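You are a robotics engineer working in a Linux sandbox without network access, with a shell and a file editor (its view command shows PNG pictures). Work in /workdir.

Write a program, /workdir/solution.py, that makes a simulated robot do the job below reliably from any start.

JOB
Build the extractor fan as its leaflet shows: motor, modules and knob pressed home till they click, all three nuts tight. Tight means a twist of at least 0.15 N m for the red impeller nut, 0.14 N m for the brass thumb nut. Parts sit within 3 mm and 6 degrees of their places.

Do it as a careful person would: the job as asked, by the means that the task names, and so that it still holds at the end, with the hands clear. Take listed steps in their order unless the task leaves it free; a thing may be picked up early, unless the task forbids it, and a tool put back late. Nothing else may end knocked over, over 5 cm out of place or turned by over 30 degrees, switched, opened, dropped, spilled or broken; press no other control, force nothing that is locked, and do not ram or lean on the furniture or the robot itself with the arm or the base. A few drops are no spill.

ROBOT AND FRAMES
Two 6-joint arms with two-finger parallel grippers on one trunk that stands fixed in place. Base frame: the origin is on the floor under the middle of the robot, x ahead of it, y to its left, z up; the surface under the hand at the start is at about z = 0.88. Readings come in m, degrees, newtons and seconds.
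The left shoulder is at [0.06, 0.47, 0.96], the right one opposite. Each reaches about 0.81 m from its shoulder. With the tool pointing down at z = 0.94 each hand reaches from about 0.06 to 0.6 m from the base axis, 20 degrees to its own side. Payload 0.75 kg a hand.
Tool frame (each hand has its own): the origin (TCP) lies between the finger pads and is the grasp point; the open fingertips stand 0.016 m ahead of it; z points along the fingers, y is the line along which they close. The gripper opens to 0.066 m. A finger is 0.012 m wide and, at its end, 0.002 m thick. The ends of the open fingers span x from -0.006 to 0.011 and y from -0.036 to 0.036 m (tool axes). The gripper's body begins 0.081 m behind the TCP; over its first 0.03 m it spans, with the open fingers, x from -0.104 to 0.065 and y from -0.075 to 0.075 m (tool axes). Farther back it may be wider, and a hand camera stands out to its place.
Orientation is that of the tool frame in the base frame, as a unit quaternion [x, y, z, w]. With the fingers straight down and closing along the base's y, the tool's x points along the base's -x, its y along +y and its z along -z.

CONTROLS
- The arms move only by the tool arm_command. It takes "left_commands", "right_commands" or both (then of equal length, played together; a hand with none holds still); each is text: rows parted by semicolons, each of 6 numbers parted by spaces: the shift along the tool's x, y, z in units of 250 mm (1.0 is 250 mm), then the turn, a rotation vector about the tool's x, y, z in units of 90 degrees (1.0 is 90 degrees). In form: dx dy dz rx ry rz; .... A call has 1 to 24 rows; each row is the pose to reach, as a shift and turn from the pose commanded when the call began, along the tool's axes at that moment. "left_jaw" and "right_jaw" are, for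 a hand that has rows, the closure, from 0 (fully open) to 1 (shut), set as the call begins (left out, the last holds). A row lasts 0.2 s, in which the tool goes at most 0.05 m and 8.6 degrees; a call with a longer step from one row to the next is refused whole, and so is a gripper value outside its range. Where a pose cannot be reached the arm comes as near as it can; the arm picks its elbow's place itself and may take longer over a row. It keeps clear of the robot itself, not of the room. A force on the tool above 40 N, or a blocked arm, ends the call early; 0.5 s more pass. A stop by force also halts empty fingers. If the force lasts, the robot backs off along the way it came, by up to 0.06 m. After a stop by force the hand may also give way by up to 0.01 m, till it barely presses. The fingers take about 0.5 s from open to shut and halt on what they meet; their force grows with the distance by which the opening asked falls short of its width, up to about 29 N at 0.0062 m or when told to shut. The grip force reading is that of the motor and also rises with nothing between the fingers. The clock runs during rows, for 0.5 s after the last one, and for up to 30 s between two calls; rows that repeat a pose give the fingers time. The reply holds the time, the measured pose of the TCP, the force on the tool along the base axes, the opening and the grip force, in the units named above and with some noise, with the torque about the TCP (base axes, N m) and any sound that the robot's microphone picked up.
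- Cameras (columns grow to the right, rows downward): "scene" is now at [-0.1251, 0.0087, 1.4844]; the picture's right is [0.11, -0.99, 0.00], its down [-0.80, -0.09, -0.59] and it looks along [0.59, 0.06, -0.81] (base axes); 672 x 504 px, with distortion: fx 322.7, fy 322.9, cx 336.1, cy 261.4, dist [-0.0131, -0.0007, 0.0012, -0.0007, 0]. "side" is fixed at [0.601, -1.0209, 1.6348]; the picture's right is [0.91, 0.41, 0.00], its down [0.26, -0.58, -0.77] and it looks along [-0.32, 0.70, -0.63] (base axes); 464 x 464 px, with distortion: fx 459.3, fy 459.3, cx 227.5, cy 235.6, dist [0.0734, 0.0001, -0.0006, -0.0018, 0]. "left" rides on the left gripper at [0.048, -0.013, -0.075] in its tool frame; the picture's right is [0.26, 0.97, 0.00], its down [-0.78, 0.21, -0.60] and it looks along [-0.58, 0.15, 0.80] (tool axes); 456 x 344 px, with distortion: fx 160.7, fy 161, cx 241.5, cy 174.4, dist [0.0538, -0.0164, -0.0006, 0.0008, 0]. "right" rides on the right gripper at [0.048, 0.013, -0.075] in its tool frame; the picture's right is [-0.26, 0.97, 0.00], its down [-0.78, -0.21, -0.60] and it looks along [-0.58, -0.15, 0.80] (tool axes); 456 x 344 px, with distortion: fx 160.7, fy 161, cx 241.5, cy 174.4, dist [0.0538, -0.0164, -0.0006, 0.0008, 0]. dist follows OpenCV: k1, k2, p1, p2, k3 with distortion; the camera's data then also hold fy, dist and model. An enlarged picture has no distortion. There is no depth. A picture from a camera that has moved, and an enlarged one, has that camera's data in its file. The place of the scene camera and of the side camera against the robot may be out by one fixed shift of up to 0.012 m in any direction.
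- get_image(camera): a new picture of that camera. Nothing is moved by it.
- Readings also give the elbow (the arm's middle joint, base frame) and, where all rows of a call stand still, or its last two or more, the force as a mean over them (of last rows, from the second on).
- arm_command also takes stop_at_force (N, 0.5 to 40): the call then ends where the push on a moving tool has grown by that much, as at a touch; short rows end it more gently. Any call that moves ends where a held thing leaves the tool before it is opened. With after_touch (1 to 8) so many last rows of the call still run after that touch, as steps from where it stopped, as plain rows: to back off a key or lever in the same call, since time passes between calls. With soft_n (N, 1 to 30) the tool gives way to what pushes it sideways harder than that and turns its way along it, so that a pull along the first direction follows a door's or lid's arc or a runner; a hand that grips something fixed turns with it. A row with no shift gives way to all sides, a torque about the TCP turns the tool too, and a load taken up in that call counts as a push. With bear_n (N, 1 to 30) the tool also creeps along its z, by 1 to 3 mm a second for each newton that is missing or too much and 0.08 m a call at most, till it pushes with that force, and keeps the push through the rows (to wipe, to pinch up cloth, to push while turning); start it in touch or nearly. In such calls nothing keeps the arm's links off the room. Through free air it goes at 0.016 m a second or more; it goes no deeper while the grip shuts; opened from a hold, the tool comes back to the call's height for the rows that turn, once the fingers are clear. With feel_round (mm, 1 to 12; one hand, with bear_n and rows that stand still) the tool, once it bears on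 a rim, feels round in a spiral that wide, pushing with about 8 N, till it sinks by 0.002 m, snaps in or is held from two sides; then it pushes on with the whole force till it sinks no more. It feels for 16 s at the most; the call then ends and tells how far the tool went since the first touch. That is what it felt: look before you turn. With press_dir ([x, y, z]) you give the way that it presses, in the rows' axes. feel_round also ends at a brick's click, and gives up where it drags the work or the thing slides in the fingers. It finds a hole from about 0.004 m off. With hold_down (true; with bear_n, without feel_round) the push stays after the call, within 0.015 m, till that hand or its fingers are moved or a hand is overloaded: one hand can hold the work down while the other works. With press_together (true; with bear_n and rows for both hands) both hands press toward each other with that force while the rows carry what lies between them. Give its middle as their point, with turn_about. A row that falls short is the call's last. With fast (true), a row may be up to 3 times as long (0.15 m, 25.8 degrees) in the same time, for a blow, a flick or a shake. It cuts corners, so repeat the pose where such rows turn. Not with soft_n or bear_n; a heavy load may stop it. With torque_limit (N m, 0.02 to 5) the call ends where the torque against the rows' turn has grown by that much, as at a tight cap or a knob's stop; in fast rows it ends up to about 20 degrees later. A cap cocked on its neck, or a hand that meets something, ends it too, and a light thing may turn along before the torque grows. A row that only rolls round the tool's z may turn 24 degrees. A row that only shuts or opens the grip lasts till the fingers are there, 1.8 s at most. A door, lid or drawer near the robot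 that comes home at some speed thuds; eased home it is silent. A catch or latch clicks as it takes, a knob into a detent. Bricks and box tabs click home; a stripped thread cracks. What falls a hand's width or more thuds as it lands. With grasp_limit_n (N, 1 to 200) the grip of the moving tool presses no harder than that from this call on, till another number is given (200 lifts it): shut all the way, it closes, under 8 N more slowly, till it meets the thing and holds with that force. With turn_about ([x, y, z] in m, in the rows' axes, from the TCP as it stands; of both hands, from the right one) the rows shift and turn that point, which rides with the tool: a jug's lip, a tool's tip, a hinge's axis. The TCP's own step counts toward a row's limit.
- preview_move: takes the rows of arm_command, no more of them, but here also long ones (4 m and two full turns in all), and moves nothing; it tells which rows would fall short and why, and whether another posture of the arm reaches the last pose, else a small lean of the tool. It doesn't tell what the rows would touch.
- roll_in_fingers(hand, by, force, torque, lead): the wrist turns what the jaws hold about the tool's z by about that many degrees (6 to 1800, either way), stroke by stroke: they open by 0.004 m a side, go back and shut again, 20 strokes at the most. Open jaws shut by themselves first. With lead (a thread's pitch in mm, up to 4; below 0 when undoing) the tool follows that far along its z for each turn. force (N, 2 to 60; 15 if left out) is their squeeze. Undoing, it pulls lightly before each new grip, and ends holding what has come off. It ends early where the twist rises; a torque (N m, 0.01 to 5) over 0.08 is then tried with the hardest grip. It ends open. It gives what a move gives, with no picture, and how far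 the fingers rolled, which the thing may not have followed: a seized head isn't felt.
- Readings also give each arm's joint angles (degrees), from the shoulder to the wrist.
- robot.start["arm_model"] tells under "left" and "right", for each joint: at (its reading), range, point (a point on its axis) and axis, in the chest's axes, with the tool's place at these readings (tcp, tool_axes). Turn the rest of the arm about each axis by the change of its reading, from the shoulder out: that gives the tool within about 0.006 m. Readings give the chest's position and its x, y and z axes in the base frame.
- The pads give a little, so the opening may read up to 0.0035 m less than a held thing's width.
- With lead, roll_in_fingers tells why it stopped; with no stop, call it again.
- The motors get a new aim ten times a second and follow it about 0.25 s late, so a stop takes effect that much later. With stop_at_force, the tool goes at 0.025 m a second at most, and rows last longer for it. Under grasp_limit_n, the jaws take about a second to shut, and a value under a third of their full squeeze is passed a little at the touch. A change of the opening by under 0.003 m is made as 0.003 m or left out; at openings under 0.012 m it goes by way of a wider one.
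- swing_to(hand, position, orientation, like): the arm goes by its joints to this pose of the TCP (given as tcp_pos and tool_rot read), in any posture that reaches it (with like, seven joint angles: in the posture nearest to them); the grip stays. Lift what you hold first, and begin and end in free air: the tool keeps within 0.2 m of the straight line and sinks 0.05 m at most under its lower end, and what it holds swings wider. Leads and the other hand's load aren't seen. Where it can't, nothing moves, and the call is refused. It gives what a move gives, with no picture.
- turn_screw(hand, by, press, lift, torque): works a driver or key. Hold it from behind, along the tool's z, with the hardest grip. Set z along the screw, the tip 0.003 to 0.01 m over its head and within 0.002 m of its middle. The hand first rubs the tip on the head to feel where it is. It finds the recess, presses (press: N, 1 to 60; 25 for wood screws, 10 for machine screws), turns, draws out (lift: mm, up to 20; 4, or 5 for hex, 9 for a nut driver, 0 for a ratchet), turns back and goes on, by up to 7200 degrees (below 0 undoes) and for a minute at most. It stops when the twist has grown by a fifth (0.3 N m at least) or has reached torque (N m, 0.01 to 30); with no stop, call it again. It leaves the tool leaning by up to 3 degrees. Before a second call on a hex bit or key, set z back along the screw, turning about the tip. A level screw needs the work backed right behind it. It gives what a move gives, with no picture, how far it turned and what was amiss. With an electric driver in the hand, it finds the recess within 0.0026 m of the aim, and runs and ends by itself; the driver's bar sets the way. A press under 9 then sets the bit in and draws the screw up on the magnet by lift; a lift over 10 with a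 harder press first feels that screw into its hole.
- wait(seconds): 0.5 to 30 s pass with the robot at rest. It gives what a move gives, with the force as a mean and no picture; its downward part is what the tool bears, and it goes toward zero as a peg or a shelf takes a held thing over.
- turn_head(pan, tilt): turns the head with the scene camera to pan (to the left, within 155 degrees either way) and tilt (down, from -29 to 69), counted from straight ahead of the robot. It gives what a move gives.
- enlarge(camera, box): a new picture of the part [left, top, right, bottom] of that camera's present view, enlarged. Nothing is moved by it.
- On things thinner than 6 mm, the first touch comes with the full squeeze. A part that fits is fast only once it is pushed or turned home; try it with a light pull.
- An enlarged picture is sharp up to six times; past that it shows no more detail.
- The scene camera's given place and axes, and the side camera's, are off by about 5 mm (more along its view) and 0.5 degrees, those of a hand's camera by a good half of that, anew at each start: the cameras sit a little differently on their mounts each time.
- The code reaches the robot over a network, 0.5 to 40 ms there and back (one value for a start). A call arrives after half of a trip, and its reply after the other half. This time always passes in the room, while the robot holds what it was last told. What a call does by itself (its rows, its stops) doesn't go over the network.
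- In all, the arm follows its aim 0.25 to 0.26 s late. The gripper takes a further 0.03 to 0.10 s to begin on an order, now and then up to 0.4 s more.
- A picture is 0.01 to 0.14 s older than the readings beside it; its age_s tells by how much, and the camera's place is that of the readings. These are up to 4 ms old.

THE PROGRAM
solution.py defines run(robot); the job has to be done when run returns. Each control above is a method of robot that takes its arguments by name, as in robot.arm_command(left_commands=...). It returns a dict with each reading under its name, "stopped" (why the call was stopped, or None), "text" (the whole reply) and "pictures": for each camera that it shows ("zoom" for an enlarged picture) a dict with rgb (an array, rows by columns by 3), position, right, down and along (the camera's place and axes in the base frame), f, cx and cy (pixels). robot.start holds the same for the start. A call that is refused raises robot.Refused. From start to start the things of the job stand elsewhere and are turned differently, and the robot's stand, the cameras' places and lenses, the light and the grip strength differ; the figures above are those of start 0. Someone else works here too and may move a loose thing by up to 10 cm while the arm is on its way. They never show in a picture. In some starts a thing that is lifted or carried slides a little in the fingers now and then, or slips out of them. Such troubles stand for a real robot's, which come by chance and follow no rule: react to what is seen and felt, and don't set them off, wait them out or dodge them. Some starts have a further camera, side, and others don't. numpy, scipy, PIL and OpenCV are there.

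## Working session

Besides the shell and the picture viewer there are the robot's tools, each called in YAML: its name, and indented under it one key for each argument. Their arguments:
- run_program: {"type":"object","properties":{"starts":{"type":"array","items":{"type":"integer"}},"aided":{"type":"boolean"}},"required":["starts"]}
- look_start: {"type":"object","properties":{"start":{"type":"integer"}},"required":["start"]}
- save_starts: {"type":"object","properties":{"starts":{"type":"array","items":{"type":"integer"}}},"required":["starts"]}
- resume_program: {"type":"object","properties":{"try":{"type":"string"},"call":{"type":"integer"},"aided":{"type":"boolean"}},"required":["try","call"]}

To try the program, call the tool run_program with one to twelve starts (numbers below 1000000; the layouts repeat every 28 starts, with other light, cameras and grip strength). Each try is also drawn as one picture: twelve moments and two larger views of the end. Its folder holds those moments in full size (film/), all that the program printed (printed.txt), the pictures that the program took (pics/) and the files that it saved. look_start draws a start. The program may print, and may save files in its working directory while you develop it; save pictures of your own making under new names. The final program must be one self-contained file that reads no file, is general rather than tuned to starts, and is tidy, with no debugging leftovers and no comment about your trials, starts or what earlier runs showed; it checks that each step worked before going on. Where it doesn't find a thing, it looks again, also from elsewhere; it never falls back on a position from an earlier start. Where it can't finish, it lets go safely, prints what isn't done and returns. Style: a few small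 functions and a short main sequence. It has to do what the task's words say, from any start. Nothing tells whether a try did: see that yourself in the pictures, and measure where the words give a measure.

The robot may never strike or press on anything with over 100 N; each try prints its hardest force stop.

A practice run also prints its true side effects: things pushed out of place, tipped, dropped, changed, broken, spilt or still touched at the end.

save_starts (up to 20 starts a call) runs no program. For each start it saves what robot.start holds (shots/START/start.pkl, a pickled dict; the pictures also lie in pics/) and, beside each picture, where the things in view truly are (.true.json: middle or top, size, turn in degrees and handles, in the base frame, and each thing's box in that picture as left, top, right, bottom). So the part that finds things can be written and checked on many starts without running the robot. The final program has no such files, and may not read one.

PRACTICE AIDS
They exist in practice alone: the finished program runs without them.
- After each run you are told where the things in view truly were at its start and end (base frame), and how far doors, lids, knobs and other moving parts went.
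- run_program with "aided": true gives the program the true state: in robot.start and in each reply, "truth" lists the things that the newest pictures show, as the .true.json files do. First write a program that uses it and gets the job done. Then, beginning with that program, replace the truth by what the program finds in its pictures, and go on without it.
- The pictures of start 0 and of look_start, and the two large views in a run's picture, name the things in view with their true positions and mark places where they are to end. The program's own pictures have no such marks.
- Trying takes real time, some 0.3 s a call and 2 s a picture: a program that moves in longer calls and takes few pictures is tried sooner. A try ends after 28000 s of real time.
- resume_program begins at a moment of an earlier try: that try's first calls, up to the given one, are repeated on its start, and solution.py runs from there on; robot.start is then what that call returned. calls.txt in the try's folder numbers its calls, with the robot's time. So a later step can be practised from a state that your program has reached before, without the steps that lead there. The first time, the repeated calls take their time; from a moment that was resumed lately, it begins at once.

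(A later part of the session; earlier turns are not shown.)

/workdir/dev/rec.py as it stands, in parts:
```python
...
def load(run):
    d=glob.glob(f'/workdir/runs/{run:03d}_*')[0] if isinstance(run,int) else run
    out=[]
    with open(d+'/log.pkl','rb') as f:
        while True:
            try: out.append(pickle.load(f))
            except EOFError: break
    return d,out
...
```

```bash
cd /workdir && cat src/g_rig.py src/h_room.py src/i_plan.py
```

```text
# ---------------------------------------------------------------- the robot and what it knows of itself

class Trouble(Exception):
    """A step went wrong."""


class Rig:
    """The robot, with one running estimate of its joints' offsets, its head's error and the housing's place."""

    def __init__(self, robot):
        self.robot, self.reply = robot, robot.start
        self.lenses = {name: View(picture) for name, picture in robot.start["pictures"].items()}
        self.arms = [Arm(self, "left"), Arm(self, "right")]
        self.housing, self.parts = open_housing(), fan_parts()
        self.board = None
        self.sounds = []
        joints = [0.8, 1.0, 1.0, 1.8, 1.5, 2.0]
        self.doubt = np.diag([*joints, *joints, 0.5, 0.5, 0.5, 8 * MM, 8 * MM, 8 * MM, 0, 0, 0])

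    def call(self, name, **options):
        try:
            self.reply = getattr(self.robot, name)(**options)
        except self.robot.Refused as refusal:
            raise Trouble(f"{name} was refused: {refusal}") from None
        self.sounds += [line for line in self.reply["text"].splitlines() if line.startswith("heard")]
        return self.reply

    def picture(self, camera, lens, points=None):
        if points is None:
            return self.robot.get_image(camera=camera)["pictures"][camera]
        uv = lens.project(points)
        half = lens.size / 2 * np.clip((np.ptp(uv, axis=0) / lens.size).max() * 1.1, 0.16, 0.99)
        middle = np.clip((uv.min(0) + uv.max(0)) / 2, half, lens.size - half)
        box = [int(v) for v in (*(middle - half), *(middle + half))]
        return self.robot.enlarge(camera=camera, box=box)["pictures"]["zoom"]

    def view(self, points=None):
        """A picture of the scene camera; with points, an enlarged one that takes them in."""
        lens = self.lenses["scene"]
        return View(self.picture("scene", lens, points), lens.camera)

    def others(self, *left_out):
        """The shapes and poses of the things that may hide another."""
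        for arm in self.arms:
            if arm.held:
                arm.held.T = arm.T @ arm.grip
        return [(p.shape, p.T) for p in (self.housing, *self.parts) if p.T is not None and p not in left_out]

    @property
    def mounted(self):
        return [part for part in self.parts if part.mounted]

    def move_housing(self, T):
        self.housing.T = T
        for part in self.mounted:
            part.T = T @ part.home

    def doubt_housing(self, turn, move):
        """The housing may have shifted by so many degrees and millimetres."""
        spread = self.doubt @ self.doubt.T + np.diag(np.r_[np.zeros(18), turn, move * MM, move * MM] ** 2)
        self.doubt = np.linalg.cholesky(spread)

    def effects(self, eye, arm=None, q=None):
        """How each unknown shifts the housing as a camera at eye sees it."""
        effects = np.zeros((6, 21))
        if arm:
            first = 6 * self.arms.index(arm)
            effects[:, first:first + 6] = -arm.chain.jacobian(q, eye)
        else:
            effects[:, 12:18] = -np.eye(6)
        effects[:, 18] = [*Z, *np.radians(np.cross(Z, eye - self.housing.T[:3, 3]))]
        effects[3:5, 19:] = np.eye(2)
        return effects

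    def sight_housing(self, views, arm=None, least=0.45):
        """Fits the housing in a camera's views and learns from it. Gives its pose as that camera sees it."""
        eye, before = views[0].eye.copy(), views[0].camera
        effects = self.effects(eye, arm, views[0].q + arm.offsets if arm else None)
        spread = np.hstack([effects @ self.doubt, leeway(0.15, 0.6) if arm else leeway(0.03, 1.0)])
        fit = register(views, self.housing.shape, self.housing.T, spread, eye, self.others(self.housing))
        if fit.score < least or fit.count < 60:
            return None
        change = self.doubt @ fit.z[:21]
        self.doubt = self.doubt @ np.linalg.cholesky(inv(fit.information)[:21, :21])
        for each, offsets in zip(self.arms, change[:12].reshape(2, 6)):
            each.offsets = each.offsets + offsets
        head = self.lenses["scene"]
        head.camera = nudged(head.camera, head.eye, change[12:18])
        self.move_housing(nudged(self.housing.T, self.housing.T[:3, 3], np.r_[0, 0, change[18:], 0]))
        for view in views:
            view.camera = arm.placed(view).camera if arm else head.camera
        self.fit = fit
        return views[0].camera @ inv(before) @ fit.T


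# ---------------------------------------------------------------- free space

COUNTER, BOARD = 0.880, 0.889
BOARD_SHAPE = Shape(6).box(110, 380, -9, 0)
# What stands round the board: x from, x to, y from, y to (from the board's middle) and height.
FLAT_CLUTTER = ((0.130, 0.182, -0.140, 0.060, 0.897), (0.130, 0.188, -0.234, -0.186, 0.892),
                (0.122, 0.175, -0.425, -0.286, 0.922))
TALL_CLUTTER = ((0.131, 0.193, 0.143, 0.167, 0.976), (0.139, 0.185, 0.132, 0.178, 0.976),
                (0.150, 0.174, 0.124, 0.186, 0.976), (0.197, 0.6, -0.19, 0.066, 0.95), (0.18, 0.6, -0.46, -0.255, 0.95),
                (0.215, 0.6, -0.46, -0.255, 1.01), (0.235, 0.6, 0.13, 0.40, 1.11), (0.34, 0.6, -0.9, 0.9, 1.40),
                (-0.1, 0.2, -0.9, -0.405, 0.90), (-0.1, -0.05, -0.9, -0.405, 1.0), (-0.05, 0.06, -0.9, -0.405, 1.15),
                (0.06, 0.6, -0.9, -0.48, 1.15))
TIGHT, CLOSE, ROOMY, WIDE, HIGH = range(5)


class Terrain:
    """The height of everything on the counter but for some parts, with several margins."""

    CELL = 2 * MM
    CORNER, SIZE = np.array([-0.1, -0.9]), np.array([500, 900])
    MARGINS = ((-1, 0), (1, 1), (3, 2.5), (6, 10), (10, 22))  # cells sideways, millimetres upward

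    def __init__(self, rig, *left_out):
        heights = self.with_boxes(np.full(self.SIZE, COUNTER, np.float32), rig, (-0.11, 0.11, -0.38, 0.38, BOARD), *TALL_CLUTTER)
        for part in (rig.housing, *rig.parts):
            if part.T is not None and part not in (*left_out, *(arm.held for arm in rig.arms)):
                points = apply(part.T, part.skin)
                np.maximum.at(heights, tuple(self.cells(points).T), points[:, 2].astype(np.float32))
        self.maps = [np.maximum(cv2.erode(heights, np.ones((3, 3))), heights - 6 * MM)]
        heights = self.with_boxes(heights, rig, *FLAT_CLUTTER)
        for n, up in self.MARGINS[1:]:
            self.maps.append(cv2.dilate(heights, cv2.getStructuringElement(cv2.MORPH_ELLIPSE, (2 * n + 1,) * 2)) + up * MM)

    def with_boxes(self, heights, rig, *boxes):
        for x0, x1, y0, y1, top in boxes:
            outline = self.cells(apply(rig.board, np.array([[x0, y0, 0], [x1, y0, 0], [x1, y1, 0], [x0, y1, 0]])))
            heights = np.maximum(heights, cv2.fillConvexPoly(np.zeros_like(heights), outline[:, ::-1].copy(), top))
        return heights

    def cells(self, points):
        return np.clip(np.rint((points[..., :2] - self.CORNER) / self.CELL), 0, self.SIZE - 1).astype(np.int32)

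    def lack(self, poses, points, margin):
        """For each pose, how much higher it would have to be to keep the points clear."""
        lacks = []
        for chunk in np.array_split(poses.astype(np.float32), len(poses) // 500 + 1):
            placed = points.astype(np.float32) @ chunk[:, :3, :3].transpose(0, 2, 1) + chunk[:, None, :3, 3]
            cells = self.cells(placed)
            lacks.append((self.maps[margin][cells[..., 0], cells[..., 1]] - placed[..., 2]).max(1, initial=-1))
        return np.concatenate(lacks)

    def admits(self, poses, gap, margin):
        """Which poses of the tool are free; the hand's body gets a wider margin than the fingers."""
        tips, body = gripper_points(round(gap, 3))
        free = np.ones(len(poses), bool)
        wider = margin + (margin != TIGHT)
        for points, level in ((body[::23], wider), (tips[::11], margin), (body, wider), (tips, margin)):
            if free.any():
                free[free] = self.lack(poses[free], points, level) < 0
        return free


def travel(arm, goal, **options):
    """Goes to a pose, high enough to pass over what lies between."""
    chain, start, end = arm.chain, arm.q, arm.chain.joints(goal)
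    poses = np.array([chain.tool(q) for q in np.linspace(start, end, int(abs(end - start).max() / 2.5) + 3)])
    poses[:, :3, 3] = np.linspace(poses[0, :3, 3], goal[:3, 3], len(poses))
    points = np.vstack(gripper_points(round(max(arm.gap, options.get("gap", 0)), 2)))
    if arm.held:
        points = np.vstack([points, apply(arm.grip, arm.held.coarse)])
    lack = Terrain(arm.rig).lack(poses, points, HIGH)
    height = max((poses[:, 2, 3] + lack)[lack > 0], default=0)

    def raised(T, share=1.0):
        return chain.joints(chain.reaching(shift(Z * max(height - T[2, 3], 0) * share) @ T))

    shares = np.linspace(0, 1, 5)
    path = [raised(poses[0], s) for s in shares] + [raised(T) for T in poses] + [raised(goal, s) for s in shares[::-1]]
    arm.trim = arm.trim / 2
    if not arm.follow(path, learn=0.3, **options):
        raise Trouble(f"the {arm.side} arm was stopped on its way")


def park(arm):
    """Folds the arm back, out of the other one's way and out of the head's view."""
    waist = -40 if arm.side == "left" else 40
    travel(arm, arm.chain.tool(np.array([waist, -42, 103, 0, 112, 0])))


def tool_turn(yaw, lean=0, towards=0):
    """The fingers point down, turned by yaw, and then lean out in the direction towards."""
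    return rot(-lean * toward(towards + 90)) @ rot(Z * yaw) @ DOWN


def vantages(arm, target, distances):
    """Free poses from which the hand's camera sees a point, just ahead of the fingers."""
    out = heading(target - arm.chain.shoulder)
    turns = [tool_turn(out + yaw, lean, out + aside) for yaw in range(-150, 151, 30)
             for lean, aside in ((0, 0), (15, 0), (20, -60), (20, 60), (30, 0), (35, -30), (35, 30), (45, 0))]
    poses = np.array([pose(turn, target - turn[:, 2] * d) for turn in turns for d in distances])
    poses = poses[arm.chain.margin(poses) > 4]
    return poses[Terrain(arm.rig).admits(poses, WIDEST, WIDE)]


def calibrate(arm):
    """Learns the camera's place from the fingers, and the joints' offsets from a few views of the housing."""
    rig = arm.rig
    poses = vantages(arm, apply(rig.housing.T, 0.02 * Z), (0.11, 0.15, 0.2))
    for k in range(4):
        joints = arm.chain.joints(poses)
        spreads = [rig.effects(T[:3, 3], arm, q) @ rig.doubt / np.repeat([[0.15], [0.6 * MM]], 3, 0) for T, q in zip(poses, joints)]
        worth = [np.linalg.slogdet(s @ s.T + np.eye(6))[1] for s in spreads] - abs(joints - arm.q).max(1) / 80
        travel(arm, poses[np.argmax(worth)], gap=WIDEST)
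        if k == 0:
            find_mount(arm)
        rig.sight_housing([arm.view(apply(rig.housing.T, rig.housing.shape.corners))], arm)


def find_mount(arm):
    fingers = finger_shape(arm.gap)
    view = arm.view(apply(arm.T, fingers.edges[fingers.edges[:, 2] > -0.025, :3]))
    view.screens = []
    fit = register([view], fingers, view.tool, leeway(0.3, 2.5), view.eye, keep=5)
    if fit.score < 0.35:
        raise Trouble(f"the {arm.side} camera does not show the fingers")
    arm.mount = inv(fit.T) @ view.camera
    arm.fit = fit


# ---------------------------------------------------------------- choosing grips, stopovers and the housing's place

STANDOFF = 0.035
BACK = shift(-STANDOFF * Z)


def posture_costs(arm, tools, rise=0.015):
    """What speaks against these poses of the tool, as far as the arm goes."""
    cost = np.full(tools.shape[:-2], np.inf)
    level = (tools[..., 2, 2] < -0.5) & (abs(tools[..., 2, 1]) < 0.45)
    level &= norm(tools[..., :3, 3] - arm.chain.shoulder, axis=-1) < 0.76
    tools = tools[level]
    q = arm.chain.joints(tools)
    margin = np.minimum(q - Chain.LOW, Chain.HIGH - q).min(1)
    for T in (shift(rise * Z) @ tools, tools @ BACK):
        margin[margin > 0] = np.minimum(margin[margin > 0], arm.chain.margin(T[margin > 0]))
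    cost[level] = (np.where(margin > 0, 1 + 3 * np.exp(-abs(margin) / 8), np.inf) + 3 * (1 + tools[:, 2, 2])
                   + 8 * tools[:, 2, 1] ** 2 + 0.2 * (q[:, 5] / 180) ** 2)
    return cost


def room_costs(terrain, tools, grip):
    """What speaks against these poses of the tool, as far as the things round it go."""
    cost = np.full(len(tools), np.inf)
    k = np.flatnonzero(terrain.admits(tools, grip.ajar, TIGHT))
    k = k[terrain.admits(tools[k] @ BACK, grip.ajar, TIGHT)]
    cost[k] = 5
    for gap, margin, price in ((grip.ajar, CLOSE, 1.7), (grip.opening, CLOSE, 1), (grip.opening, ROOMY, 0)):
        k = k[terrain.admits(tools[k], gap, margin)]
        cost[k] = price
    return cost


def grip_costs(arm, part, grip, placements, terrain, rise=0.015):
    """For each placement of the part, what speaks against the best pose of the tool with this grip, and that pose."""
    tools = placements[:, None] @ part.spins @ grip.T
    cost = posture_costs(arm, tools, rise) + (grip.lean / 90) ** 2
    if len(placements) > 1:
        cost[cost.argsort(1).argsort(1) >= 3] = np.inf
    reached = np.isfinite(cost)
    if reached.any():
        cost[reached] += room_costs(terrain, tools[reached], grip)
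    best = cost.argmin(1)
    return cost[range(len(best)), best], tools[range(len(best)), best]


def home_costs(rig, part, holds, housings):
    """For each hold and each pose of the housing, what speaks against putting the part home."""
    terrain = Terrain(rig, part)
    costs = np.full((len(holds), len(housings)), np.inf)
    for k, (arm, grip) in enumerate(holds):
        if abs(grip.lean) <= (0 if part.fixing == "thread" else 34):
            tools = part.home @ part.spins @ grip.T
            room = room_costs(terrain, rig.housing.T @ tools, grip) + (grip.lean / 20) ** 2
            tools, room = tools[np.isfinite(room)], room[np.isfinite(room)]
            posture = posture_costs(arm, housings[:, None] @ tools, part.depth + 8 * MM)
            costs[k] = (2 * posture - 1 + room).min(1, initial=np.inf)
    return costs


def stopovers(rig, part, terrain):
    """Free places on the board, with the part upright or on its side."""
    headings = range(0, 360, 30)
    turns = [rot(Z * a) for a in headings[:1 if part.round else None]]
    if part.T[2, 2] < 0.5:
        side = toward(90 * round(heading(part.unspun(part.T)[2]) / 90))
        turns += [rot(Z * a) @ rot(swing(side, Z)) for a in headings]
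    spots = apply(rig.board, np.array([[x, y, 0] for x in np.arange(-4, 5) * 0.021 for y in np.arange(-17, 18) * 0.021]))
    places = np.array([shift(spot) @ T for T in (part.resting(turn, 0 * Z) for turn in turns) for spot in spots])
    places = places[terrain.lack(places, part.coarse, WIDE) < (Terrain.MARGINS[WIDE][1] + 1) * MM]
    upright = places[:, 2, 2] > 0.5
    random = np.random.default_rng(0)
    return np.vstack([random.permutation(places[upright])[:300], random.permutation(places[~upright])[:60]])


def holds_now(rig, part, terrain):
    """Each arm with each grip, what speaks against taking the part so, and the pose of the tool."""
    holds = [(arm, grip) for arm in rig.arms for grip in part.grips]
    here = [grip_costs(arm, part, grip, part.unspun(part.T)[None], terrain) for arm, grip in holds]
    return holds, np.array([cost[0] for cost, _ in here]), [tools[0] for _, tools in here]


def plan(rig, part):
    """The first move of the cheapest way to bring a part home: arm, grip, the tool's pose, and a stopover or None."""
    terrain = Terrain(rig, part)
    holds, first, tools = holds_now(rig, part, terrain)
    last = home_costs(rig, part, holds, rig.housing.T[None])[:, 0]
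    if not np.isfinite(first.min() + last.min()):
        raise Trouble(f"the {part.name} or its place is out of reach")
    onward = last
    if (first + last).min() > first.min() + last.min() + 4:
        places = stopovers(rig, part, terrain)
        table = np.full((len(holds), len(places)), np.inf)
        for k, (arm, grip) in enumerate(holds):
            if first[k] < first.min() + 2.5 or last[k] < last.min() + 3 or part.T[2, 2] < 0.5 and 30 < abs(grip.lean) < 60:
                table[k] = grip_costs(arm, part, grip, places, terrain)[0]
        for _ in range(3):
            via = table + (table + onward[:, None]).min(0) + 2 * norm(places[:, :2, 3] - part.T[:2, 3], axis=1) + 2
            onward = np.minimum(last, via.min(1, initial=np.inf))
    k = (first + onward).argmin()
    if not np.isfinite(first[k] + onward[k]):
        raise Trouble(f"there is no way to bring the {part.name} home")
    return *holds[k], tools[k], places[via[k].argmin()] if onward[k] < last[k] else None


def plan_aside(rig, part):
    """A move that takes away the loose neighbour which keeps the fingers from a part, or None."""
    def best_grip(*left_out):
        return holds_now(rig, part, Terrain(rig, part, *left_out))[1].min()

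    now = best_grip()
    for other in rig.parts:
        if now < 7 or other is part or other.mounted or other.T is None:
            continue
        if norm(other.centre - part.centre) < other.radius + 0.12 and best_grip(other) < now - 4:
            terrain = Terrain(rig, other)
            holds, first, tools = holds_now(rig, other, terrain)
            places = stopovers(rig, other, terrain)
            apart = norm(places[:, :2, 3] - part.centre[:2], axis=1)
            cheap = np.argsort(first)[:30]
            total = np.array([first[k] + grip_costs(holds[k][0], other, holds[k][1], places, terrain)[0] for k in cheap])
            total += np.where(apart > other.radius + 0.08, 5 * apart, np.inf)
            if np.isfinite(total.min(initial=np.inf)):
                k, place = np.unravel_index(total.argmin(), total.shape)
                return other, *holds[cheap[k]], tools[cheap[k]], places[place]
    return None


def slide_goals(rig):
    """Poses on the board to which the housing could slide, and what speaks against each."""
    steps = np.array([(x * 0.015, y * 0.02, a) for x in range(-5, 4) for y in range(-9, 10) for a in range(-60, 61, 20)])

    def after(steps):
        turns = Rotation.from_rotvec(np.outer(steps[:, 2], Z), degrees=True).as_matrix()
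        poses = np.tile(rig.housing.T, (len(steps), 1, 1))
        poses[:, :3, :3] = turns @ poses[:, :3, :3]
        poses[:, :2, 3] += steps[:, :2]
        return poses

    corners = np.array([[x, y, 0, 1] for x in (-0.08, 0.08) for y in (-0.055, 0.055)])
    corners = corners @ (inv(rig.board) @ after(steps)).transpose(0, 2, 1)
    steps = steps[(abs(corners[..., :2]) < [0.11, 0.29]).all((1, 2))]
    cost = 2.5 + 10 * norm(steps[:, :2], axis=1) + abs(steps[:, 2]) / 40
    ways = [inv(after(steps * share)).astype(np.float32) for share in np.linspace(0, 1, 7)]
    for part in rig.parts:
        if part.T is not None and not part.mounted:
            points = np.unique(np.round(apply(part.T, part.coarse)[:, :2] / 0.006), axis=0).astype(np.float32) * 0.006
            room = np.array([(abs(points @ B[:, :2, :2].transpose(0, 2, 1) + B[:, None, :2, 3]) - [0.09, 0.065]).max(2).min(1)
                             for B in ways])
            cost += 12 * (room.min(0) < np.minimum(room[0] - MM, 0.005)) / (0.1 if part.radius > 0.035 else 1)
            cost += 60 * np.maximum(np.minimum(room[0], 0.045) - room[-1].clip(min=0), 0)
    return after(steps), cost


def taking_costs(rig, part, *left_out):
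    """Roughly, what speaks against getting a part into each hold, if need be by way of a stopover."""
    holds, first, _ = holds_now(rig, part, Terrain(rig, part, *left_out))
    for arm in rig.arms:
        own = np.array([hold[0] is arm for hold in holds])
        first[own] = np.minimum(first[own], first[own].min() + 4)
    return holds, np.minimum(first, first.min() + 7)[:, None]


def plan_slide(rig, part):
    """Arm, grip and goal for sliding the housing, if that makes the part or its place easier to reach."""
    holds, first = taking_costs(rig, part)
    staying = (first + home_costs(rig, part, holds, rig.housing.T[None])).min()
    if staying < 9:
        return None
    goals, cost = slide_goals(rig)
    apart = norm(goals[:, :2, 3] - part.centre[:2], axis=1) - norm(rig.housing.T[:2, 3] - part.centre[:2])
    first = np.where(apart > 0.05, taking_costs(rig, part, rig.housing, *rig.mounted)[1], first)
    cost += (first + home_costs(rig, part, holds, goals)).min(0)
    goals, cost = goals[cost < staying - 1], cost[cost < staying - 1]
    grips = np.array([grip.T for grip in rig.housing.grips])
    room = room_costs(Terrain(rig), rig.housing.T @ grips, rig.housing.grips[0])
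    total = np.array([cost[:, None] + room + (posture_costs(arm, rig.housing.T @ grips)
                                              + posture_costs(arm, goals[:, None] @ grips)) / 2 for arm in rig.arms])
    if not total.min(initial=np.inf) < staying:
        return None
    side, goal, grip = np.unravel_index(total.argmin(), total.shape)
    return rig.arms[side], rig.housing.grips[grip], goals[goal]
```

```bash
cd /workdir && cat src/k_hands.py src/l_nuts.py dev/shim.py dev/rec.py dev/env.py dev/build.py dev/vis.py dev/simplan.py dev/top.py dev/mosaic.py dev/sp.sh
```

```text
# ---------------------------------------------------------------- picking and placing

def look_at(arm, part):
    """Refines the pose of a part in front of the hand's camera; tells whether it is there."""
    view = arm.view(part.centre + (part.corners - part.centre) * (1 + 0.008 / part.radius))
    spread = leeway(3, np.array([3, 3, 1.5]))
    fit = register([view], part.shape, part.T, spread, others=arm.rig.others(part))
    arm.fit = fit
    if fit.score < 0.42:
        return False
    part.T = fit.T
    return True


def look_in_hand(arm):
    """Refines the pose of the held part in the fingers; tells whether it is still there."""
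    part = arm.held
    others = arm.rig.others(part)
    view = arm.view(part.centre + (part.corners - part.centre) * (1 + 0.004 / part.radius))
    pads = apply(view.tool, Grip.DEPTH * MM * Z)
    snug, loose = (register([view], part.shape, view.tool @ arm.grip, leeway(*np.array(spread), view.tool), pads, others)
                   for spread in (([0.3, 0.6, 0.3], [1, 0.7, 0.7]), ([3, 7, 3], [2.5, 1, 3])))
    fit = loose if loose.score > snug.score + 0.04 else snug
    arm.fit = fit
    if fit.score < 0.35:
        return False
    arm.grip = inv(view.tool) @ fit.T
    return True


def aligned(part, T, like):
    """The pose T of a part, with a round part turned about its axis to be most like another pose."""
    if not part.round:
        return T
    return pose(rot(swing(like[:3, 2], T[:3, 2])) @ like[:3, :3], T[:3, 3])


def pick(arm, part, grip, tool):
    """Goes to the part, looks at it from near by, grips it and lifts it."""
    planned = tool @ inv(grip.T)
    travel(arm, tool @ shift(-STANDOFF * Z), gap=grip.opening)
    for back in (14 * MM, 0):
        if not look_at(arm, part):
            raise Trouble(f"the {part.name} is not where it was")
        tool = aligned(part, part.T, planned) @ grip.T
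        arm.settle(tool @ shift(-back * Z), -6 * MM * tool[:3, 2], 6 if back else 1.6)
    before = aligned(part, part.T, planned) if part.round and part.name != "impeller" else part.T
    arm.stay(5, 0)
    if abs(arm.gap - grip.width) > 4.5 * MM:
        raise Trouble(f"the fingers missed the {part.name}")
    arm.held, arm.grip, arm.hold = part, inv(arm.T) @ before, grip
    arm.line(shift(15 * MM * Z) @ arm.T)
    arm.line(arm.chain.reaching(shift(20 * MM * Z) @ arm.T), 0.6)
    if not look_in_hand(arm):
        raise Trouble(f"the {part.name} is not in the fingers")


def tool_for(arm, T, rise=0.015):
    """The best pose of the tool that puts the held part at T."""
    part = arm.held
    if norm((arm.T @ arm.grip - T)[:2, 3]) < 8 * MM and angle((arm.T @ arm.grip)[:3, 2], T[:3, 2]) < 20:
        return aligned(part, T, arm.T @ arm.grip) @ inv(arm.grip)
    cost, tools = grip_costs(arm, part, arm.hold, T[None], Terrain(arm.rig), rise, arm.hold.ajar)
    if not np.isfinite(cost[0]):
        raise Trouble(f"there is no room to put the {part.name} down")
    return aligned(part, T, tools[0] @ arm.grip) @ inv(arm.grip)


def release(arm):
    """Opens the fingers and draws them back."""
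    part, grip = arm.held, arm.hold
    arm.line(arm.T)
    part.T, arm.held = arm.T @ arm.grip, None
    arm.stay(3, grip.ajar)
    arm.line(arm.T @ shift(-STANDOFF * Z))


def set_down(arm, T):
    tool = tool_for(arm, T)
    travel(arm, shift(15 * MM * Z) @ tool)
    look_in_hand(arm)
    tool = aligned(arm.held, T, tool @ arm.grip) @ inv(arm.grip)
    arm.line(shift(4 * MM * Z) @ tool)
    arm.line(shift(-2 * MM * Z) @ tool, 0.1)
    release(arm)


def hover(arm):
    """Brings the held part to just above its place. Gives the tool's pose with the part home."""
    rig, part = arm.rig, arm.held
    tool = tool_for(arm, rig.housing.T @ part.home, part.depth + 8 * MM)
    if norm((arm.T - tool)[:2, 3]) > 10 * MM:
        travel(arm, arm.chain.reaching(shift((part.depth + 22 * MM) * Z) @ tool))
    for above, within in ((12 * MM, 3), (4 * MM, 1.3)):
        if not look_in_hand(arm):
            raise Trouble(f"the {part.name} is not in the fingers")
        housing = rig.sight_housing([arm.view(rig.housing.corners)], arm)
        if housing is None:
            raise Trouble("the housing is not where it was")
        tool = aligned(part, housing @ part.home, tool @ arm.grip) @ inv(arm.grip)
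        arm.settle(shift((part.depth + above) * Z) @ tool, 6 * MM * Z, within, arm.grip[:3, 3], 0.3)
    return tool


def height_above(arm, tool):
    """How far the held part is above where it would be with the tool in that pose."""
    return (arm.T @ arm.grip - tool @ arm.grip)[2, 3]


def press(arm, force, rows=8, circle=0):
    """Pushes straight down, if need be in a widening circle of that many millimetres."""
    shifts = [toward(52 * k) * r * MM for k, r in enumerate(np.linspace(0.4, 1, rows - 1) * circle)] + [0 * Z]
    arm.command([shift(s) @ arm.aim for s in shifts], bear_n=force, press_dir=[float(v) for v in -arm.aim[2, :3]])


def enter(arm):
    """Gets the held part into the mouth of its place. Gives the tool's pose with the part home."""
    part = arm.held
    for circle in (0, 0, 2, 2, 3, 4):
        tool = hover(arm)
        arm.line(shift((part.depth - 6 * MM) * Z) @ tool, 0.05)
        if circle and height_above(arm, tool) > part.depth - 2 * MM:
            press(arm, 3, 18, circle)
        arm.rig.doubt_housing(0.5, 1.5)
        if height_above(arm, tool) < part.depth - 2 * MM:
            return tool
        arm.line(shift((part.depth + 10 * MM) * Z) @ tool)
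    raise Trouble(f"the {part.name} does not go in")


# ---------------------------------------------------------------- nuts

STROKE = 150  # the wrist rolls this far either way
LIGHT_GRIP = 5


def roll(arm, degrees, step=22, about=np.eye(4), **options):
    """Turns the tool about the z of a frame that rides with it."""
    count = int(abs(degrees) / step) + 1
    turns = [about @ pose(rot(Z * degrees * (k + 1) / count)) @ inv(about) for k in range(count)]
    return arm.command([arm.aim @ turn for turn in turns], **options)


def centre_over(arm, point):
    """Puts the tool upright on a point, without rolling it."""
    for _ in range(6):
        goal = pose(rot(swing(arm.T[:3, 2], -Z)) @ arm.T[:3, :3], point)
        if arm.miss(goal, Grip.DEPTH * MM * Z, 0.4) < 0.9:
            break
        arm.line(goal, learn=0.4)


def look_at_nut(arm, nut):
    """Finds how far down its thread the nut is."""
    rig = arm.rig
    rig.doubt_housing(1, 1.5)
    housing = rig.sight_housing([arm.view(rig.housing.corners)], arm)
    if housing is None:
        raise Trouble("the housing is not where it was")
    home = housing @ nut.home
    nut.T = shift((nut.T - home)[2, 3] * Z) @ home
    view = arm.view(nut.centre + (nut.corners - nut.centre) * 1.6)
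    fit = register([view], nut.shape, nut.T, leeway(0.3, np.array([0.5, 0.5, 2])), others=rig.others(nut))
    arm.fit = fit
    if fit.score < 0.35:
        raise Trouble(f"the {nut.name} is not on its thread")
    nut.T = fit.T
    return (nut.T - home)[2, 3]


def regrip(arm, nut, grip, start, force):
    """Lets go of the nut, rolls the wrist back to start and grips again. Gives the nut's height on its thread."""
    arm.stay(3, grip.ajar + 3 * MM)
    centre_over(arm, apply(nut.T, grip.point) + Grip.DEPTH * MM * Z)
    roll(arm, start - arm.q[5])
    height = look_at_nut(arm, nut)
    centre_over(arm, apply(nut.T, grip.point) + Grip.DEPTH * MM * Z)
    arm.stay(6, 0, grasp_limit_n=force)
    return height
"""Development helpers: truth -> poses, logging, checkpoints."""
from fan import *
import fan, pickle, glob, os, sys, time
from rec import Rec
NAMES={'grey duct ring':'duct ring','fan motor':'motor','black impeller':'impeller','red impeller nut':'red nut','green humidity module':'humidity module','yellow capacitor':'capacitor','blue timer module':'timer module','fan cover':'cover','brass thumb nut':'brass nut','blue timer knob':'knob','fan housing':'housing'}
_log=None
def log(*a):
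    global _log
    if _log is None: _log=open('log.txt','a')
    print(*a,file=_log,flush=True)
def from_truth(rig):
    tr=rig.robot.start['truth']
    free=[rig.housing,*rig.parts]
    for t in tr:
        if t['name']=='fan parts board': rig.board=shift([*t['centre'][:2],BOARD])
        p=next((p for p in free if p.name==NAMES.get(t['name'])),None)
        if p:
            free.remove(p);R=rot(Z*t['yaw'])@rot(X*t['tilt']*(t['tilt']>60));p.T=pose(R,t['centre']-R@p.middle)
    rig.housing.T[2,3]=BOARD
def save(rig,tag=''):
    r=rig.robot;rig.robot=None
    pickle.dump(rig,open(f'ck_{r.n+getattr(rig,"base",0):04d}{tag}.pkl','wb'));rig.robot=r
def restore(robot,path):
    rig=pickle.load(open(path,'rb'));rig.robot=robot;rig.reply=robot.start;rig.base=int(os.path.basename(path)[3:7])
    h,ps=(closed_housing if rig.parts[7].mounted else open_housing)(),fan_parts()
    for old,new in zip([rig.housing,*rig.parts],[h,*ps]):
        for a in rig.arms:
            if a.held is old: a.hold=min(new.grips,key=lambda g:abs(g.T-a.hold.T).sum())
        old.__dict__.update({k:v for k,v in new.__dict__.items() if k not in('T','mounted')})
    return rig
def mm(v): return np.round(np.asarray(v)*1e3,1)
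def off(A,B):
    "B relative to A: mm, deg"
    D=inv(A)@B;return '%s mm %s deg'%(mm(D[:3,3]),rotvec(D).round(1))
_vinit=View.__init__
def _init(s,picture,*a,**k): _vinit(s,picture,*a,**k);s.src=picture
def _get(s): return {k:v for k,v in s.__dict__.items() if k not in('rgb','dx','dy','_fields')}
def _set(s,d): _vinit(s,d['src']);s.__dict__.update(d)
View.__init__,View.__getstate__,View.__setstate__=_init,_get,_set
class Replay:
    class Refused(Exception): pass
    def __init__(s,run):
        import rec
        s.d,s.log=rec.load(run);s.n=0;s.pics={n:f for n,f,*_ in rec.shots(run)}
        s.start=dict(s.log[0][3]);s.start['pictures']={c:rec.picture(f'{s.d}/pics/000_{c}.png') for c in s.start['pictures']} if os.path.exists(s.d+'/pics/000_scene.png') else {}
    def __getattr__(s,name):
        import rec
        def call(**kw):
            s.n+=1;n,nm,k,r,t=s.log[s.n];assert nm==name,(s.n,nm,name)
            r=dict(r)
            if r.get('pictures'): r['pictures']={c:rec.picture(s.pics[n]) for c in r['pictures']}
            return r
        return call
FITS=[]
def keep_fits(store=None):
    "records every register() call"
    plain=fan.register
    def register(views,shape,T,spread,pivot=None,others=(),**k):
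        args=pickle.dumps((views,shape,T,spread,pivot,list(others),k));F=plain(views,shape,T,spread,pivot,others,**k)
        FITS.append((args,F.T,F.score))
        if store: pickle.dump((args,F.T,F.score),open(store%len(FITS),'wb'))
        return F
    fan.register=register
def trace():
    "logs the main steps"
    def wrap_(name,after):
        f=getattr(fan,name)
        def g(*a,**k):
            r=f(*a,**k);log('%6.1f'%a[0].rig.reply['clock'] if hasattr(a[0],'rig') else '      ',name,after(r,*a,**k));return r
        setattr(fan,name,g);globals()[name]=g
    def la(r,arm,part): return '%s %s %.2f n=%d at %s up %s'%(arm.side,part.name,arm.fit.score,arm.fit.count,mm(part.centre),part.T[:3,2].round(2))
    wrap_('look_at',la)
    wrap_('look_in_hand',lambda r,arm:'%.2f n=%d gap %.1f %s'%(arm.fit.score,arm.fit.count,arm.gap*1e3,off(inv(arm.hold.T),aligned(arm.held,arm.grip,inv(arm.hold.T)))))
    wrap_('plan',lambda r,rig,part,*a:r and '%s: %s lean %d h %.0f q %s stop %s'%(part.name,r[0].side,r[1].lean,r[1].point[2]*1e3,r[0].chain.joints(r[2]).round(),r[3] is not None and mm(r[3][:3,3])))
    old=Rig.sight_housing
    def sh(s,views,arm=None,**k):
        H=s.housing.T;T=old(s,views,arm,**k)
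        log('   housing',arm and arm.side,T is not None and '%.2f n=%d %s'%(s.fit.score,s.fit.count,off(H,T)));return T
    Rig.sight_housing=sh
    st=Arm.settle
    def settle(s,T,*a,**k):
        n=s.rig.robot.n;m=mm((s.T-T)[:3,3]);st(s,T,*a,**k);log('   settle',mm((s.T-T)[:3,3]),'in',s.rig.robot.n-n)
    Arm.settle=settle
def orient(rig,part):
    "lying or tilted parts: pose from a scene zoom near the true place"
    c=part.centre;v=rig.view(c+np.array([[1,1,1],[-1,-1,-1],[1,-1,0],[-1,1,0]])*part.radius*1.3)
    hyp=[rot(Z*a)@rot(X*t) for a in range(0,360,20) for t in((90,) if part.lying else(0,35))]
    F=max((register([v],part.shape,pose(R,c-R@part.middle),leeway(8,np.array([4,4,1.5])),others=rig.others(part),keep=1) for R in hyp),key=lambda f:f.score)
    part.T=F.T;log('orient',part.name,'%.2f'%F.score,part.T[:3,2].round(2))
def begin(robot):
    robot=Rec(robot);rig=Rig(robot);from_truth(rig);trace()
    for a in rig.arms: park(a)
    rig.doubt_housing(2,10);rig.sight_housing([rig.view(rig.housing.corners)])
    for a in rig.arms: calibrate(a);park(a)
    for t in robot.start['truth']:
        for p in rig.parts:
            if p.T is not None and t['name'] in NAMES and norm(p.centre-t['centre'])<1e-3 and t['tilt']>15:
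                p.lying=t['tilt']>60;orient(rig,p)
    save(rig);return rig
def note(rig,tag=''):
    r=rig.reply;log('  >',tag,'#%d'%(rig.robot.n+getattr(rig,'base',0)),[l for l in r['text'].splitlines() if not l.startswith(('left_','right_','chest','head','clock','left joints','right joints','stops so far'))])
def truth_of(rig,name):
    r=rig.reply;return ' '.join('%s%s y%d t%d'%(n[:5],mm(t['centre']).astype(int),t['yaw'],t['tilt']) for n in name.split(',') for t in r['truth'] if NAMES.get(t['name'])==n)
def run_views(run,ck):
    "{call: placed View} for the hand pictures of a run, with the calibration of a checkpoint"
    import rec
    rig=pickle.load(open(glob.glob(f'/workdir/runs/{ck}')[0],'rb'));out={}
    for n,f,last,r,kw in rec.shots(glob.glob(f'/workdir/runs/{run}*')[0]):
        if kw['camera'] in('left','right'):
            def make(f=f,last=last,kw=kw):
                arm=rig.arms[kw['camera']=='right'];v=View(rec.picture(f),screens=[(finger_shape(last[arm.side+'_finger_gap']),np.eye(4))])
                v.q=arm.chain.joints(v.given@inv(arm.given_mount));return arm.placed(v)
            out[n]=make
    return rig,out
"""Development recorder: logs each call and reply (no pixels) to log.pkl."""
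import pickle, time, sys, os, json, glob
import numpy as np
class Rec:
    def __init__(s, robot):
        s._r=robot; s.start=robot.start; s.Refused=robot.Refused; s.n=0; s._f=open('log.pkl','wb'); s._t0=time.time()
        s._dump('start',{},robot.start)
    def _dump(s,name,kw,r):
        q={k:v for k,v in r.items() if k!='pictures'}
        q['pictures']={c:{k:v for k,v in p.items() if k!='rgb'} for c,p in r.get('pictures',{}).items()}
        pickle.dump((s.n,name,kw,q,time.time()-s._t0),s._f); s._f.flush()
    def __getattr__(s,name):
        def call(**kw):
            s.n+=1
            try: r=getattr(s._r,name)(**kw)
            except s.Refused as e:
                s._dump(name,kw,{'refused':str(e)}); raise
            s._dump(name,kw,r); return r
        return call
def load(run):
    d=glob.glob(f'/workdir/runs/{run:03d}_*')[0] if isinstance(run,int) else run
    out=[]
    with open(d+'/log.pkl','rb') as f:
        while True:
            try: out.append(pickle.load(f))
            except EOFError: break
    return d,out
def picture(path):
    from PIL import Image
    p=json.load(open(path[:-4]+'.json'))
    p={k:(np.array(v) if isinstance(v,list) else v) for k,v in p.items()}
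    p['rgb']=np.array(Image.open(path).convert('RGB'))
    return p
def shots(run):
    """[(call, file, last readings, reply)] of all pictures a run took."""
    d,log=load(run)
    files=sorted((f for f in glob.glob(d+'/pics/*.png') if int(os.path.basename(f).split('_')[0])>0),key=lambda f:int(os.path.basename(f).split('_')[0]))
    calls=[];last=None
    for n,name,kw,r,t in log:
        if 'clock' in r: last=r
        if n>0 and r.get('pictures'): calls.append((n,last,r,kw))
    files=files[len(files)-len(calls):]
    return [(n,f,last,r,kw) for (n,last,r,kw),f in zip(calls,files)]
import sys; sys.path.insert(0,'/workdir/dev')
import build; build.load()
from fan import *
import fan
from rec import *; from vis import *
import time
np.set_printoptions(suppress=True,precision=2,linewidth=160)
import glob,sys
def build():
    s=''.join(open(f).read() for f in sorted(glob.glob('/workdir/src/*.py'))).rstrip()+'\n'
    return s
def load():
    import types,os
    path='/workdir/dev/fan.py'; s=build()
    if not os.path.exists(path) or open(path).read()!=s: open(path,'w').write(s)
if __name__=='__main__': load()
import cv2, numpy as np
def draw(view,items,scale=2,crop=None,others=()):
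    im=cv2.resize(np.clip(view.rgb*1.25,0,255).astype(np.uint8),None,fx=scale,fy=scale,interpolation=cv2.INTER_CUBIC)
    for k,(shape,T) in enumerate(items):
        p,a=view.outline(shape,T,[i for j,i in enumerate(items) if j!=k]+list(others))
        if not len(p): continue
        uv,n=view.trace(p,a,T)
        for u in uv:
            cv2.circle(im,tuple(((u+.5)*scale*16-8).astype(int)),12,[(255,0,0),(0,255,0),(0,255,255),(255,0,255),(255,255,0)][k%5],-1,cv2.LINE_AA,4)
    if crop is not None:
        x0,y0,x1,y1=[max(int(c*scale),0) for c in crop]; im=im[y0:y1,x0:x1]
    return im
def sheet(ims,cols=3,out='/tmp/m.png',labels=None):
    h=max(i.shape[0] for i in ims);w=max(i.shape[1] for i in ims);cols=min(cols,len(ims))
    W=np.zeros((h*((len(ims)+cols-1)//cols),w*cols,3),np.uint8)
    for k,i in enumerate(ims):
        i=np.ascontiguousarray(i)
        if labels: cv2.putText(i,str(labels[k]),(3,14),0,.45,(255,255,0),1,cv2.LINE_AA)
        W[h*(k//cols):h*(k//cols)+i.shape[0],w*(k%cols):w*(k%cols)+i.shape[1]]=i
    cv2.imwrite(out,W[...,::-1])
import sys;exec(open('/workdir/dev/top.py').read().split("if __name__")[0])
for s in map(int,sys.argv[1:]):
    rig=fake(s);out=[];t0=time.time();tm=0
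    for p in rig.parts:
        if p.T is None: out.append(p.name[:4]+'?');continue
        txt=p.name[:4]+('_' if p.T[2,2]<.5 else '')+':'
        try:
            r=plan_aside(rig,p)
            if r: txt+='{%s}'%r[0].name[:5];r[0].T=r[-1]
            for k in range(3):
                t=time.time();r=plan_slide(rig,p);tm=max(tm,time.time()-t)
                if not r: break
                D=r[2]@inv(rig.housing.T);txt+='[%s%d %s %d]'%(r[0].side[0],r[1].lean,mm((r[2]-rig.housing.T)[:2,3]).astype(int),rotvec(D)[2].round());rig.move_housing(r[2])
            for k in range(5):
                t=time.time();arm,g,tool,stop=plan(rig,p);tm=max(tm,time.time()-t)
                txt+='%s%d '%(arm.side[0],g.lean)
                if stop is None: break
                p.T=stop
            T=rig.housing.T@p.home;txt+='%.2f'%norm((T[:3,3]-arm.chain.shoulder)[:2])
        except Trouble as e:
            holds,first,_=holds_now(rig,p,Terrain(rig,p));txt+='FAIL %s first %.1f kin %d d %s'%(str(e)[-5:],first.min(),sum(np.isfinite(posture_costs(a,p.unspun(p.T)@p.spins@g.T)).sum() for a,g in holds),[round(float(norm((p.centre-a.chain.shoulder)[:2])),2) for a in rig.arms])
        p.mounted=True;p.T=rig.housing.T@p.home;out.append(txt)
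        if p.name=='cover': T=rig.housing.T;rig.housing=closed_housing();rig.housing.T=T
    print(s,'%.0fs max %.0f'%(time.time()-t0,tm),' | '.join(out),flush=True)
import sys;exec(open('/workdir/dev/env.py').read())
from shim import *
import json
def truth(s):
    out=[]
    for f in sorted(glob.glob(f'/workdir/shots/{s}/pics/*.true.json')):
        j=json.load(open(f));j=j['things'] if isinstance(j,dict) else j
        for t in j:
            if not any(t['name']==u['name'] and norm(np.subtract(t['centre'],u['centre']))<.002 for u in out): out.append(t)
    return out
def fake(s):
    class R: pass
    r=R();r.start=pickle.load(open(f'/workdir/shots/{s}/start.pkl','rb'));r.start['truth']=truth(s);r.n=0
    rig=Rig(r);from_truth(rig);return rig
COL={'duct ring':(150,150,150),'motor':(200,200,255),'impeller':(70,70,70),'red nut':(255,0,0),'humidity module':(0,200,0),'capacitor':(255,255,0),'timer module':(0,80,255),'cover':(230,230,200),'brass nut':(200,150,0),'knob':(0,200,255),'housing':(255,255,255)}
def top(rig,k=620):
    im=np.zeros((int(.36*k),int(.84*k),3),np.uint8);b=rig.board[:3,3]
    px=lambda p:np.column_stack([(b[1]+.42-p[...,1])*k,(b[0]+.2-p[...,0])*k]).astype(np.int32)
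    cv2.fillConvexPoly(im,px(apply(rig.board,np.array([[.11,.38,0],[-.11,.38,0],[-.11,-.38,0],[.11,-.38,0]]))),(70,45,25))
    for p in (rig.housing,*rig.parts):
        if p.T is None: continue
        h=cv2.convexHull(px(p.corners))
        cv2.polylines(im,[h],True,COL[p.name]) if p is rig.housing else cv2.fillConvexPoly(im,h,COL[p.name])
    for at,r in ((SEAT,.024),(STUDS[0],.005),(STUDS[1],.005)): cv2.circle(im,tuple(px(apply(rig.housing.T,np.array([[*at,0]])*MM))[0]),int(r*k),(255,255,255))
    for a in rig.arms:
        for r,c in((.535,(0,255,0)),(.64,(255,0,255))): cv2.circle(im,tuple(px(a.chain.shoulder[None])[0]),int(r*k),c)
    return im
if __name__=='__main__':
    S=[int(a) for a in sys.argv[1:]];sheet([top(fake(s)) for s in S],2,labels=S)
"Offline scene camera made of the 6x tiles of run 022."
exec(open('/workdir/dev/top.py').read().split("if __name__")[0])
import rec
class Mosaic:
    class Refused(Exception): pass
    def __init__(s,start,run='022'):
        d=f'/workdir/runs/{run}_start{start}';_,log=rec.load(d);sh=rec.shots(d);s.n=0
        s.start=pickle.load(open(f'/workdir/shots/{start%28}/start.pkl','rb'))
        s.full=rec.picture(sh[0][1]);s.start['pictures']['scene']=s.full
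        s.truth=[]
        for e in log[::-1]:
            for t in e[3].get('truth',[]):
                if 'centre' in t and not any(t['name']==u['name'] and norm(np.subtract(t['centre'],u['centre']))<.003 for u in s.truth): s.truth.append(t)
        s.start['truth']=s.truth
        s.tiles=[rec.picture(f) for n,f,*_ in sh[1:-1]];s.mid=rec.picture(sh[-1][1])
    def get_image(s,camera): s.n+=1;return {'pictures':{'scene':s.full}}
    def enlarge(s,camera,box):
        s.n+=1;H,W=s.tiles[0]['rgb'].shape[:2];k=W/(box[2]-box[0]);F=s.full
        p=dict(s.tiles[0]);p.update(f=F['f']*k,cx=(F['cx']-box[0])*k,cy=(F['cy']-box[1])*k);p.pop('fy',0)
        out=np.zeros((H,W,3),np.float32)
        for t in [F,*s.tiles]:
            a=t['f']/p['f'];src=t['rgb'].astype(np.float32)
            if a>1.2: src=cv2.GaussianBlur(src,(0,0),.45*np.sqrt(a*a-1))
            M=np.array([[a,0,t['cx']-a*p['cx']],[0,a,t['cy']-a*p['cy']]])
            w=cv2.warpAffine(src,M,(W,H),flags=cv2.INTER_LINEAR|cv2.WARP_INVERSE_MAP,borderMode=cv2.BORDER_REPLICATE)
            m=cv2.warpAffine(np.ones(src.shape[:2],np.float32),M,(W,H),flags=cv2.INTER_NEAREST|cv2.WARP_INVERSE_MAP)>.5
            out[m]=w[m]
        if k<5: out+=np.random.default_rng(s.n).normal(0,2,out.shape)
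        p['rgb']=out.clip(0,255).astype(np.uint8);return {'pictures':{'zoom':p}}
STARTS=(28,29,30,31,32,36,37,39)
cd /workdir; python -c "exec(open('/workdir/dev/env.py').read())"; (OMP_NUM_THREADS=1 python dev/simplan.py $1 > /tmp/a.txt 2>&1 &  OMP_NUM_THREADS=1 python dev/simplan.py $2 > /tmp/b.txt 2>&1; wait); cat /tmp/a.txt /tmp/b.txt
```

```bash
cd /workdir && ls . runs shots shots/0 shots/0/pics && cat solution.py | head -40 && python -c "
import json
j=json.load(open('shots/0/pics/000_scene.true.json'))
print(json.dumps(j)[:3000])"
```

```text
.:
dev
mont.py
pics
runs
shots
solution.py
src
start0

runs:
002_start0
003_start0
004_start0
005_start0
006_start0
007_start0
007_start5
008_start0
008_start5
009_start0
009_start1
009_start8
010_start0
011_start0
012_start0
013_start0
014_start0
015_start0
016_start0
017_start0
018_start0
019_start0
020_start0
021_start0
022_start28
022_start29
022_start30
022_start31
022_start32
022_start36
022_start37
022_start39

shots:
0
1
10
11
12
13
2
3
4
5
6
7
8
9

shots/0:
pics
start.pkl

shots/0/pics:
000_left.json
000_left.png
000_left.true.json
000_right.json
000_right.png
000_right.true.json
000_scene.json
000_scene.png
000_scene.true.json
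000_side.json
000_side.png
000_side.true.json
exec(open('/workdir/dev/env.py').read())
import shim
from shim import *
def run(robot):
    robot=Rec(robot);rig=Rig(robot);from_truth(rig)
    for a in rig.arms: park(a)
    robot.get_image(camera='scene')
    P=apply(rig.board,np.array([[x,y,z] for x in(-.15,.2) for y in(-.44,.47) for z in(-.01,.07)]))
    uv=rig.lenses['scene'].project(P);lo=np.maximum(uv.min(0),0).astype(int);hi=np.minimum(uv.max(0),[672,504]).astype(int)
    for u in np.linspace(lo[0],hi[0]-112,int(np.ceil((hi[0]-lo[0]-112)/106))+1).astype(int):
        for v in np.linspace(lo[1],hi[1]-84,int(np.ceil((hi[1]-lo[1]-84)/79))+1).astype(int):
            robot.enlarge(camera='scene',box=[int(u),int(v),int(u)+112,int(v)+84])
    robot.enlarge(camera='scene',box=[int(lo[0])+100,int(lo[1]),int(lo[0])+324,int(lo[1])+168])
{"time_s": 0.0, "things": [{"name": "fan housing", "centre": [0.332, 0.02, 0.934], "size": [0.18, 0.13, 0.091], "yaw": -90.0, "tilt": 0, "foot_top_z": [0.889, 0.98], "box": [310, 210, 395, 279]}, {"name": "grey duct ring", "centre": [0.377, -0.155, 0.913], "size": [0.104, 0.104, 0.048], "yaw": -90.0, "tilt": 0, "foot_top_z": [0.889, 0.937], "box": [407, 213, 459, 261]}, {"name": "black impeller", "centre": [0.384, -0.284, 0.903], "size": [0.085, 0.087, 0.028], "yaw": -90.0, "tilt": 0, "foot_top_z": [0.889, 0.917], "box": [468, 229, 506, 260]}, {"name": "fan cover", "centre": [0.388, 0.356, 0.922], "size": [0.18, 0.13, 0.067], "yaw": -144.0, "tilt": 7, "foot_top_z": [0.877, 0.968], "box": [178, 183, 258, 257]}, {"name": "fan motor", "centre": [0.27, -0.125, 0.92], "size": [0.044, 0.044, 0.062], "yaw": -90.0, "tilt": 0, "foot_top_z": [0.889, 0.951], "box": [409, 262, 431, 289]}, {"name": "red impeller nut", "centre": [0.227, -0.271, 0.897], "size":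 [0.024, 0.024, 0.016], "yaw": 6.0, "tilt": 0, "foot_top_z": [0.889, 0.905], "box": [485, 296, 499, 309]}, {"name": "blue timer module", "centre": [0.387, 0.155, 0.931], "size": [0.028, 0.018, 0.085], "yaw": -90.0, "tilt": 0, "foot_top_z": [0.889, 0.974], "box": [291, 203, 307, 232]}, {"name": "green humidity module", "centre": [0.223, 0.236, 0.898], "size": [0.028, 0.018, 0.043], "yaw": 152.0, "tilt": 90, "foot_top_z": [0.889, 0.907], "box": [237, 270, 261, 292]}, {"name": "yellow capacitor", "centre": [0.425, 0.004, 0.899], "size": [0.02, 0.02, 0.042], "yaw": 10.0, "tilt": 90, "foot_top_z": [0.889, 0.909], "box": [355, 215, 373, 224]}, {"name": "brass thumb nut", "centre": [0.268, -0.197, 0.895], "size": [0.022, 0.022, 0.013], "yaw": -107.0, "tilt": 0, "foot_top_z": [0.889, 0.902], "box": [448, 277, 459, 288]}, {"name": "brass thumb nut", "centre": [0.224, -0.036, 0.895], "size": [0.022, 0.022, 0.013], "yaw": 62.0, "tilt": 0, "foot_top_z": [0.889, 0.902], "box": [371, 287, 383, 299]}, {"name": "blue timer knob", "centre": [0.303, -0.245, 0.896], "size": [0.018, 0.018, 0.015], "yaw": -35.0, "tilt": 0, "foot_top_z": [0.889, 0.904], "box": [469, 266, 479, 276]}, {"name": "fan parts board", "centre": [0.332, 0.01, 0.884], "size": [0.76, 0.22, 0.009], "yaw": -90.0, "tilt": 0, "foot_top_z": [0.88, 0.889], "box": [182, 209, 540, 313]}, {"name": "tooth mug", "centre": [0.494, 0.165, 0.928], "size": [0.066, 0.063, 0.095], "yaw": 0.0, "tilt": 0, "foot_top_z": [0.88, 0.975], "box": [287, 164, 315, 208]}, {"name": "toothbrush", "centre": [0.471, -0.035, 0.888], "size": [0.186, 0.012, 0.016], "yaw": -92.0, "tilt": 0, "foot_top_z": [0.88, 0.896], "box": [344, 206, 417, 218]}, {"name": "toothbrush", "centre": [0.504, -0.025, 0.888], "size": [0.186, 0.012, 0.016], "yaw": -88.0, "tilt":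 0, "foot_top_z": [0.88, 0.896], "box": [340, 199, 412, 207]}]}
```

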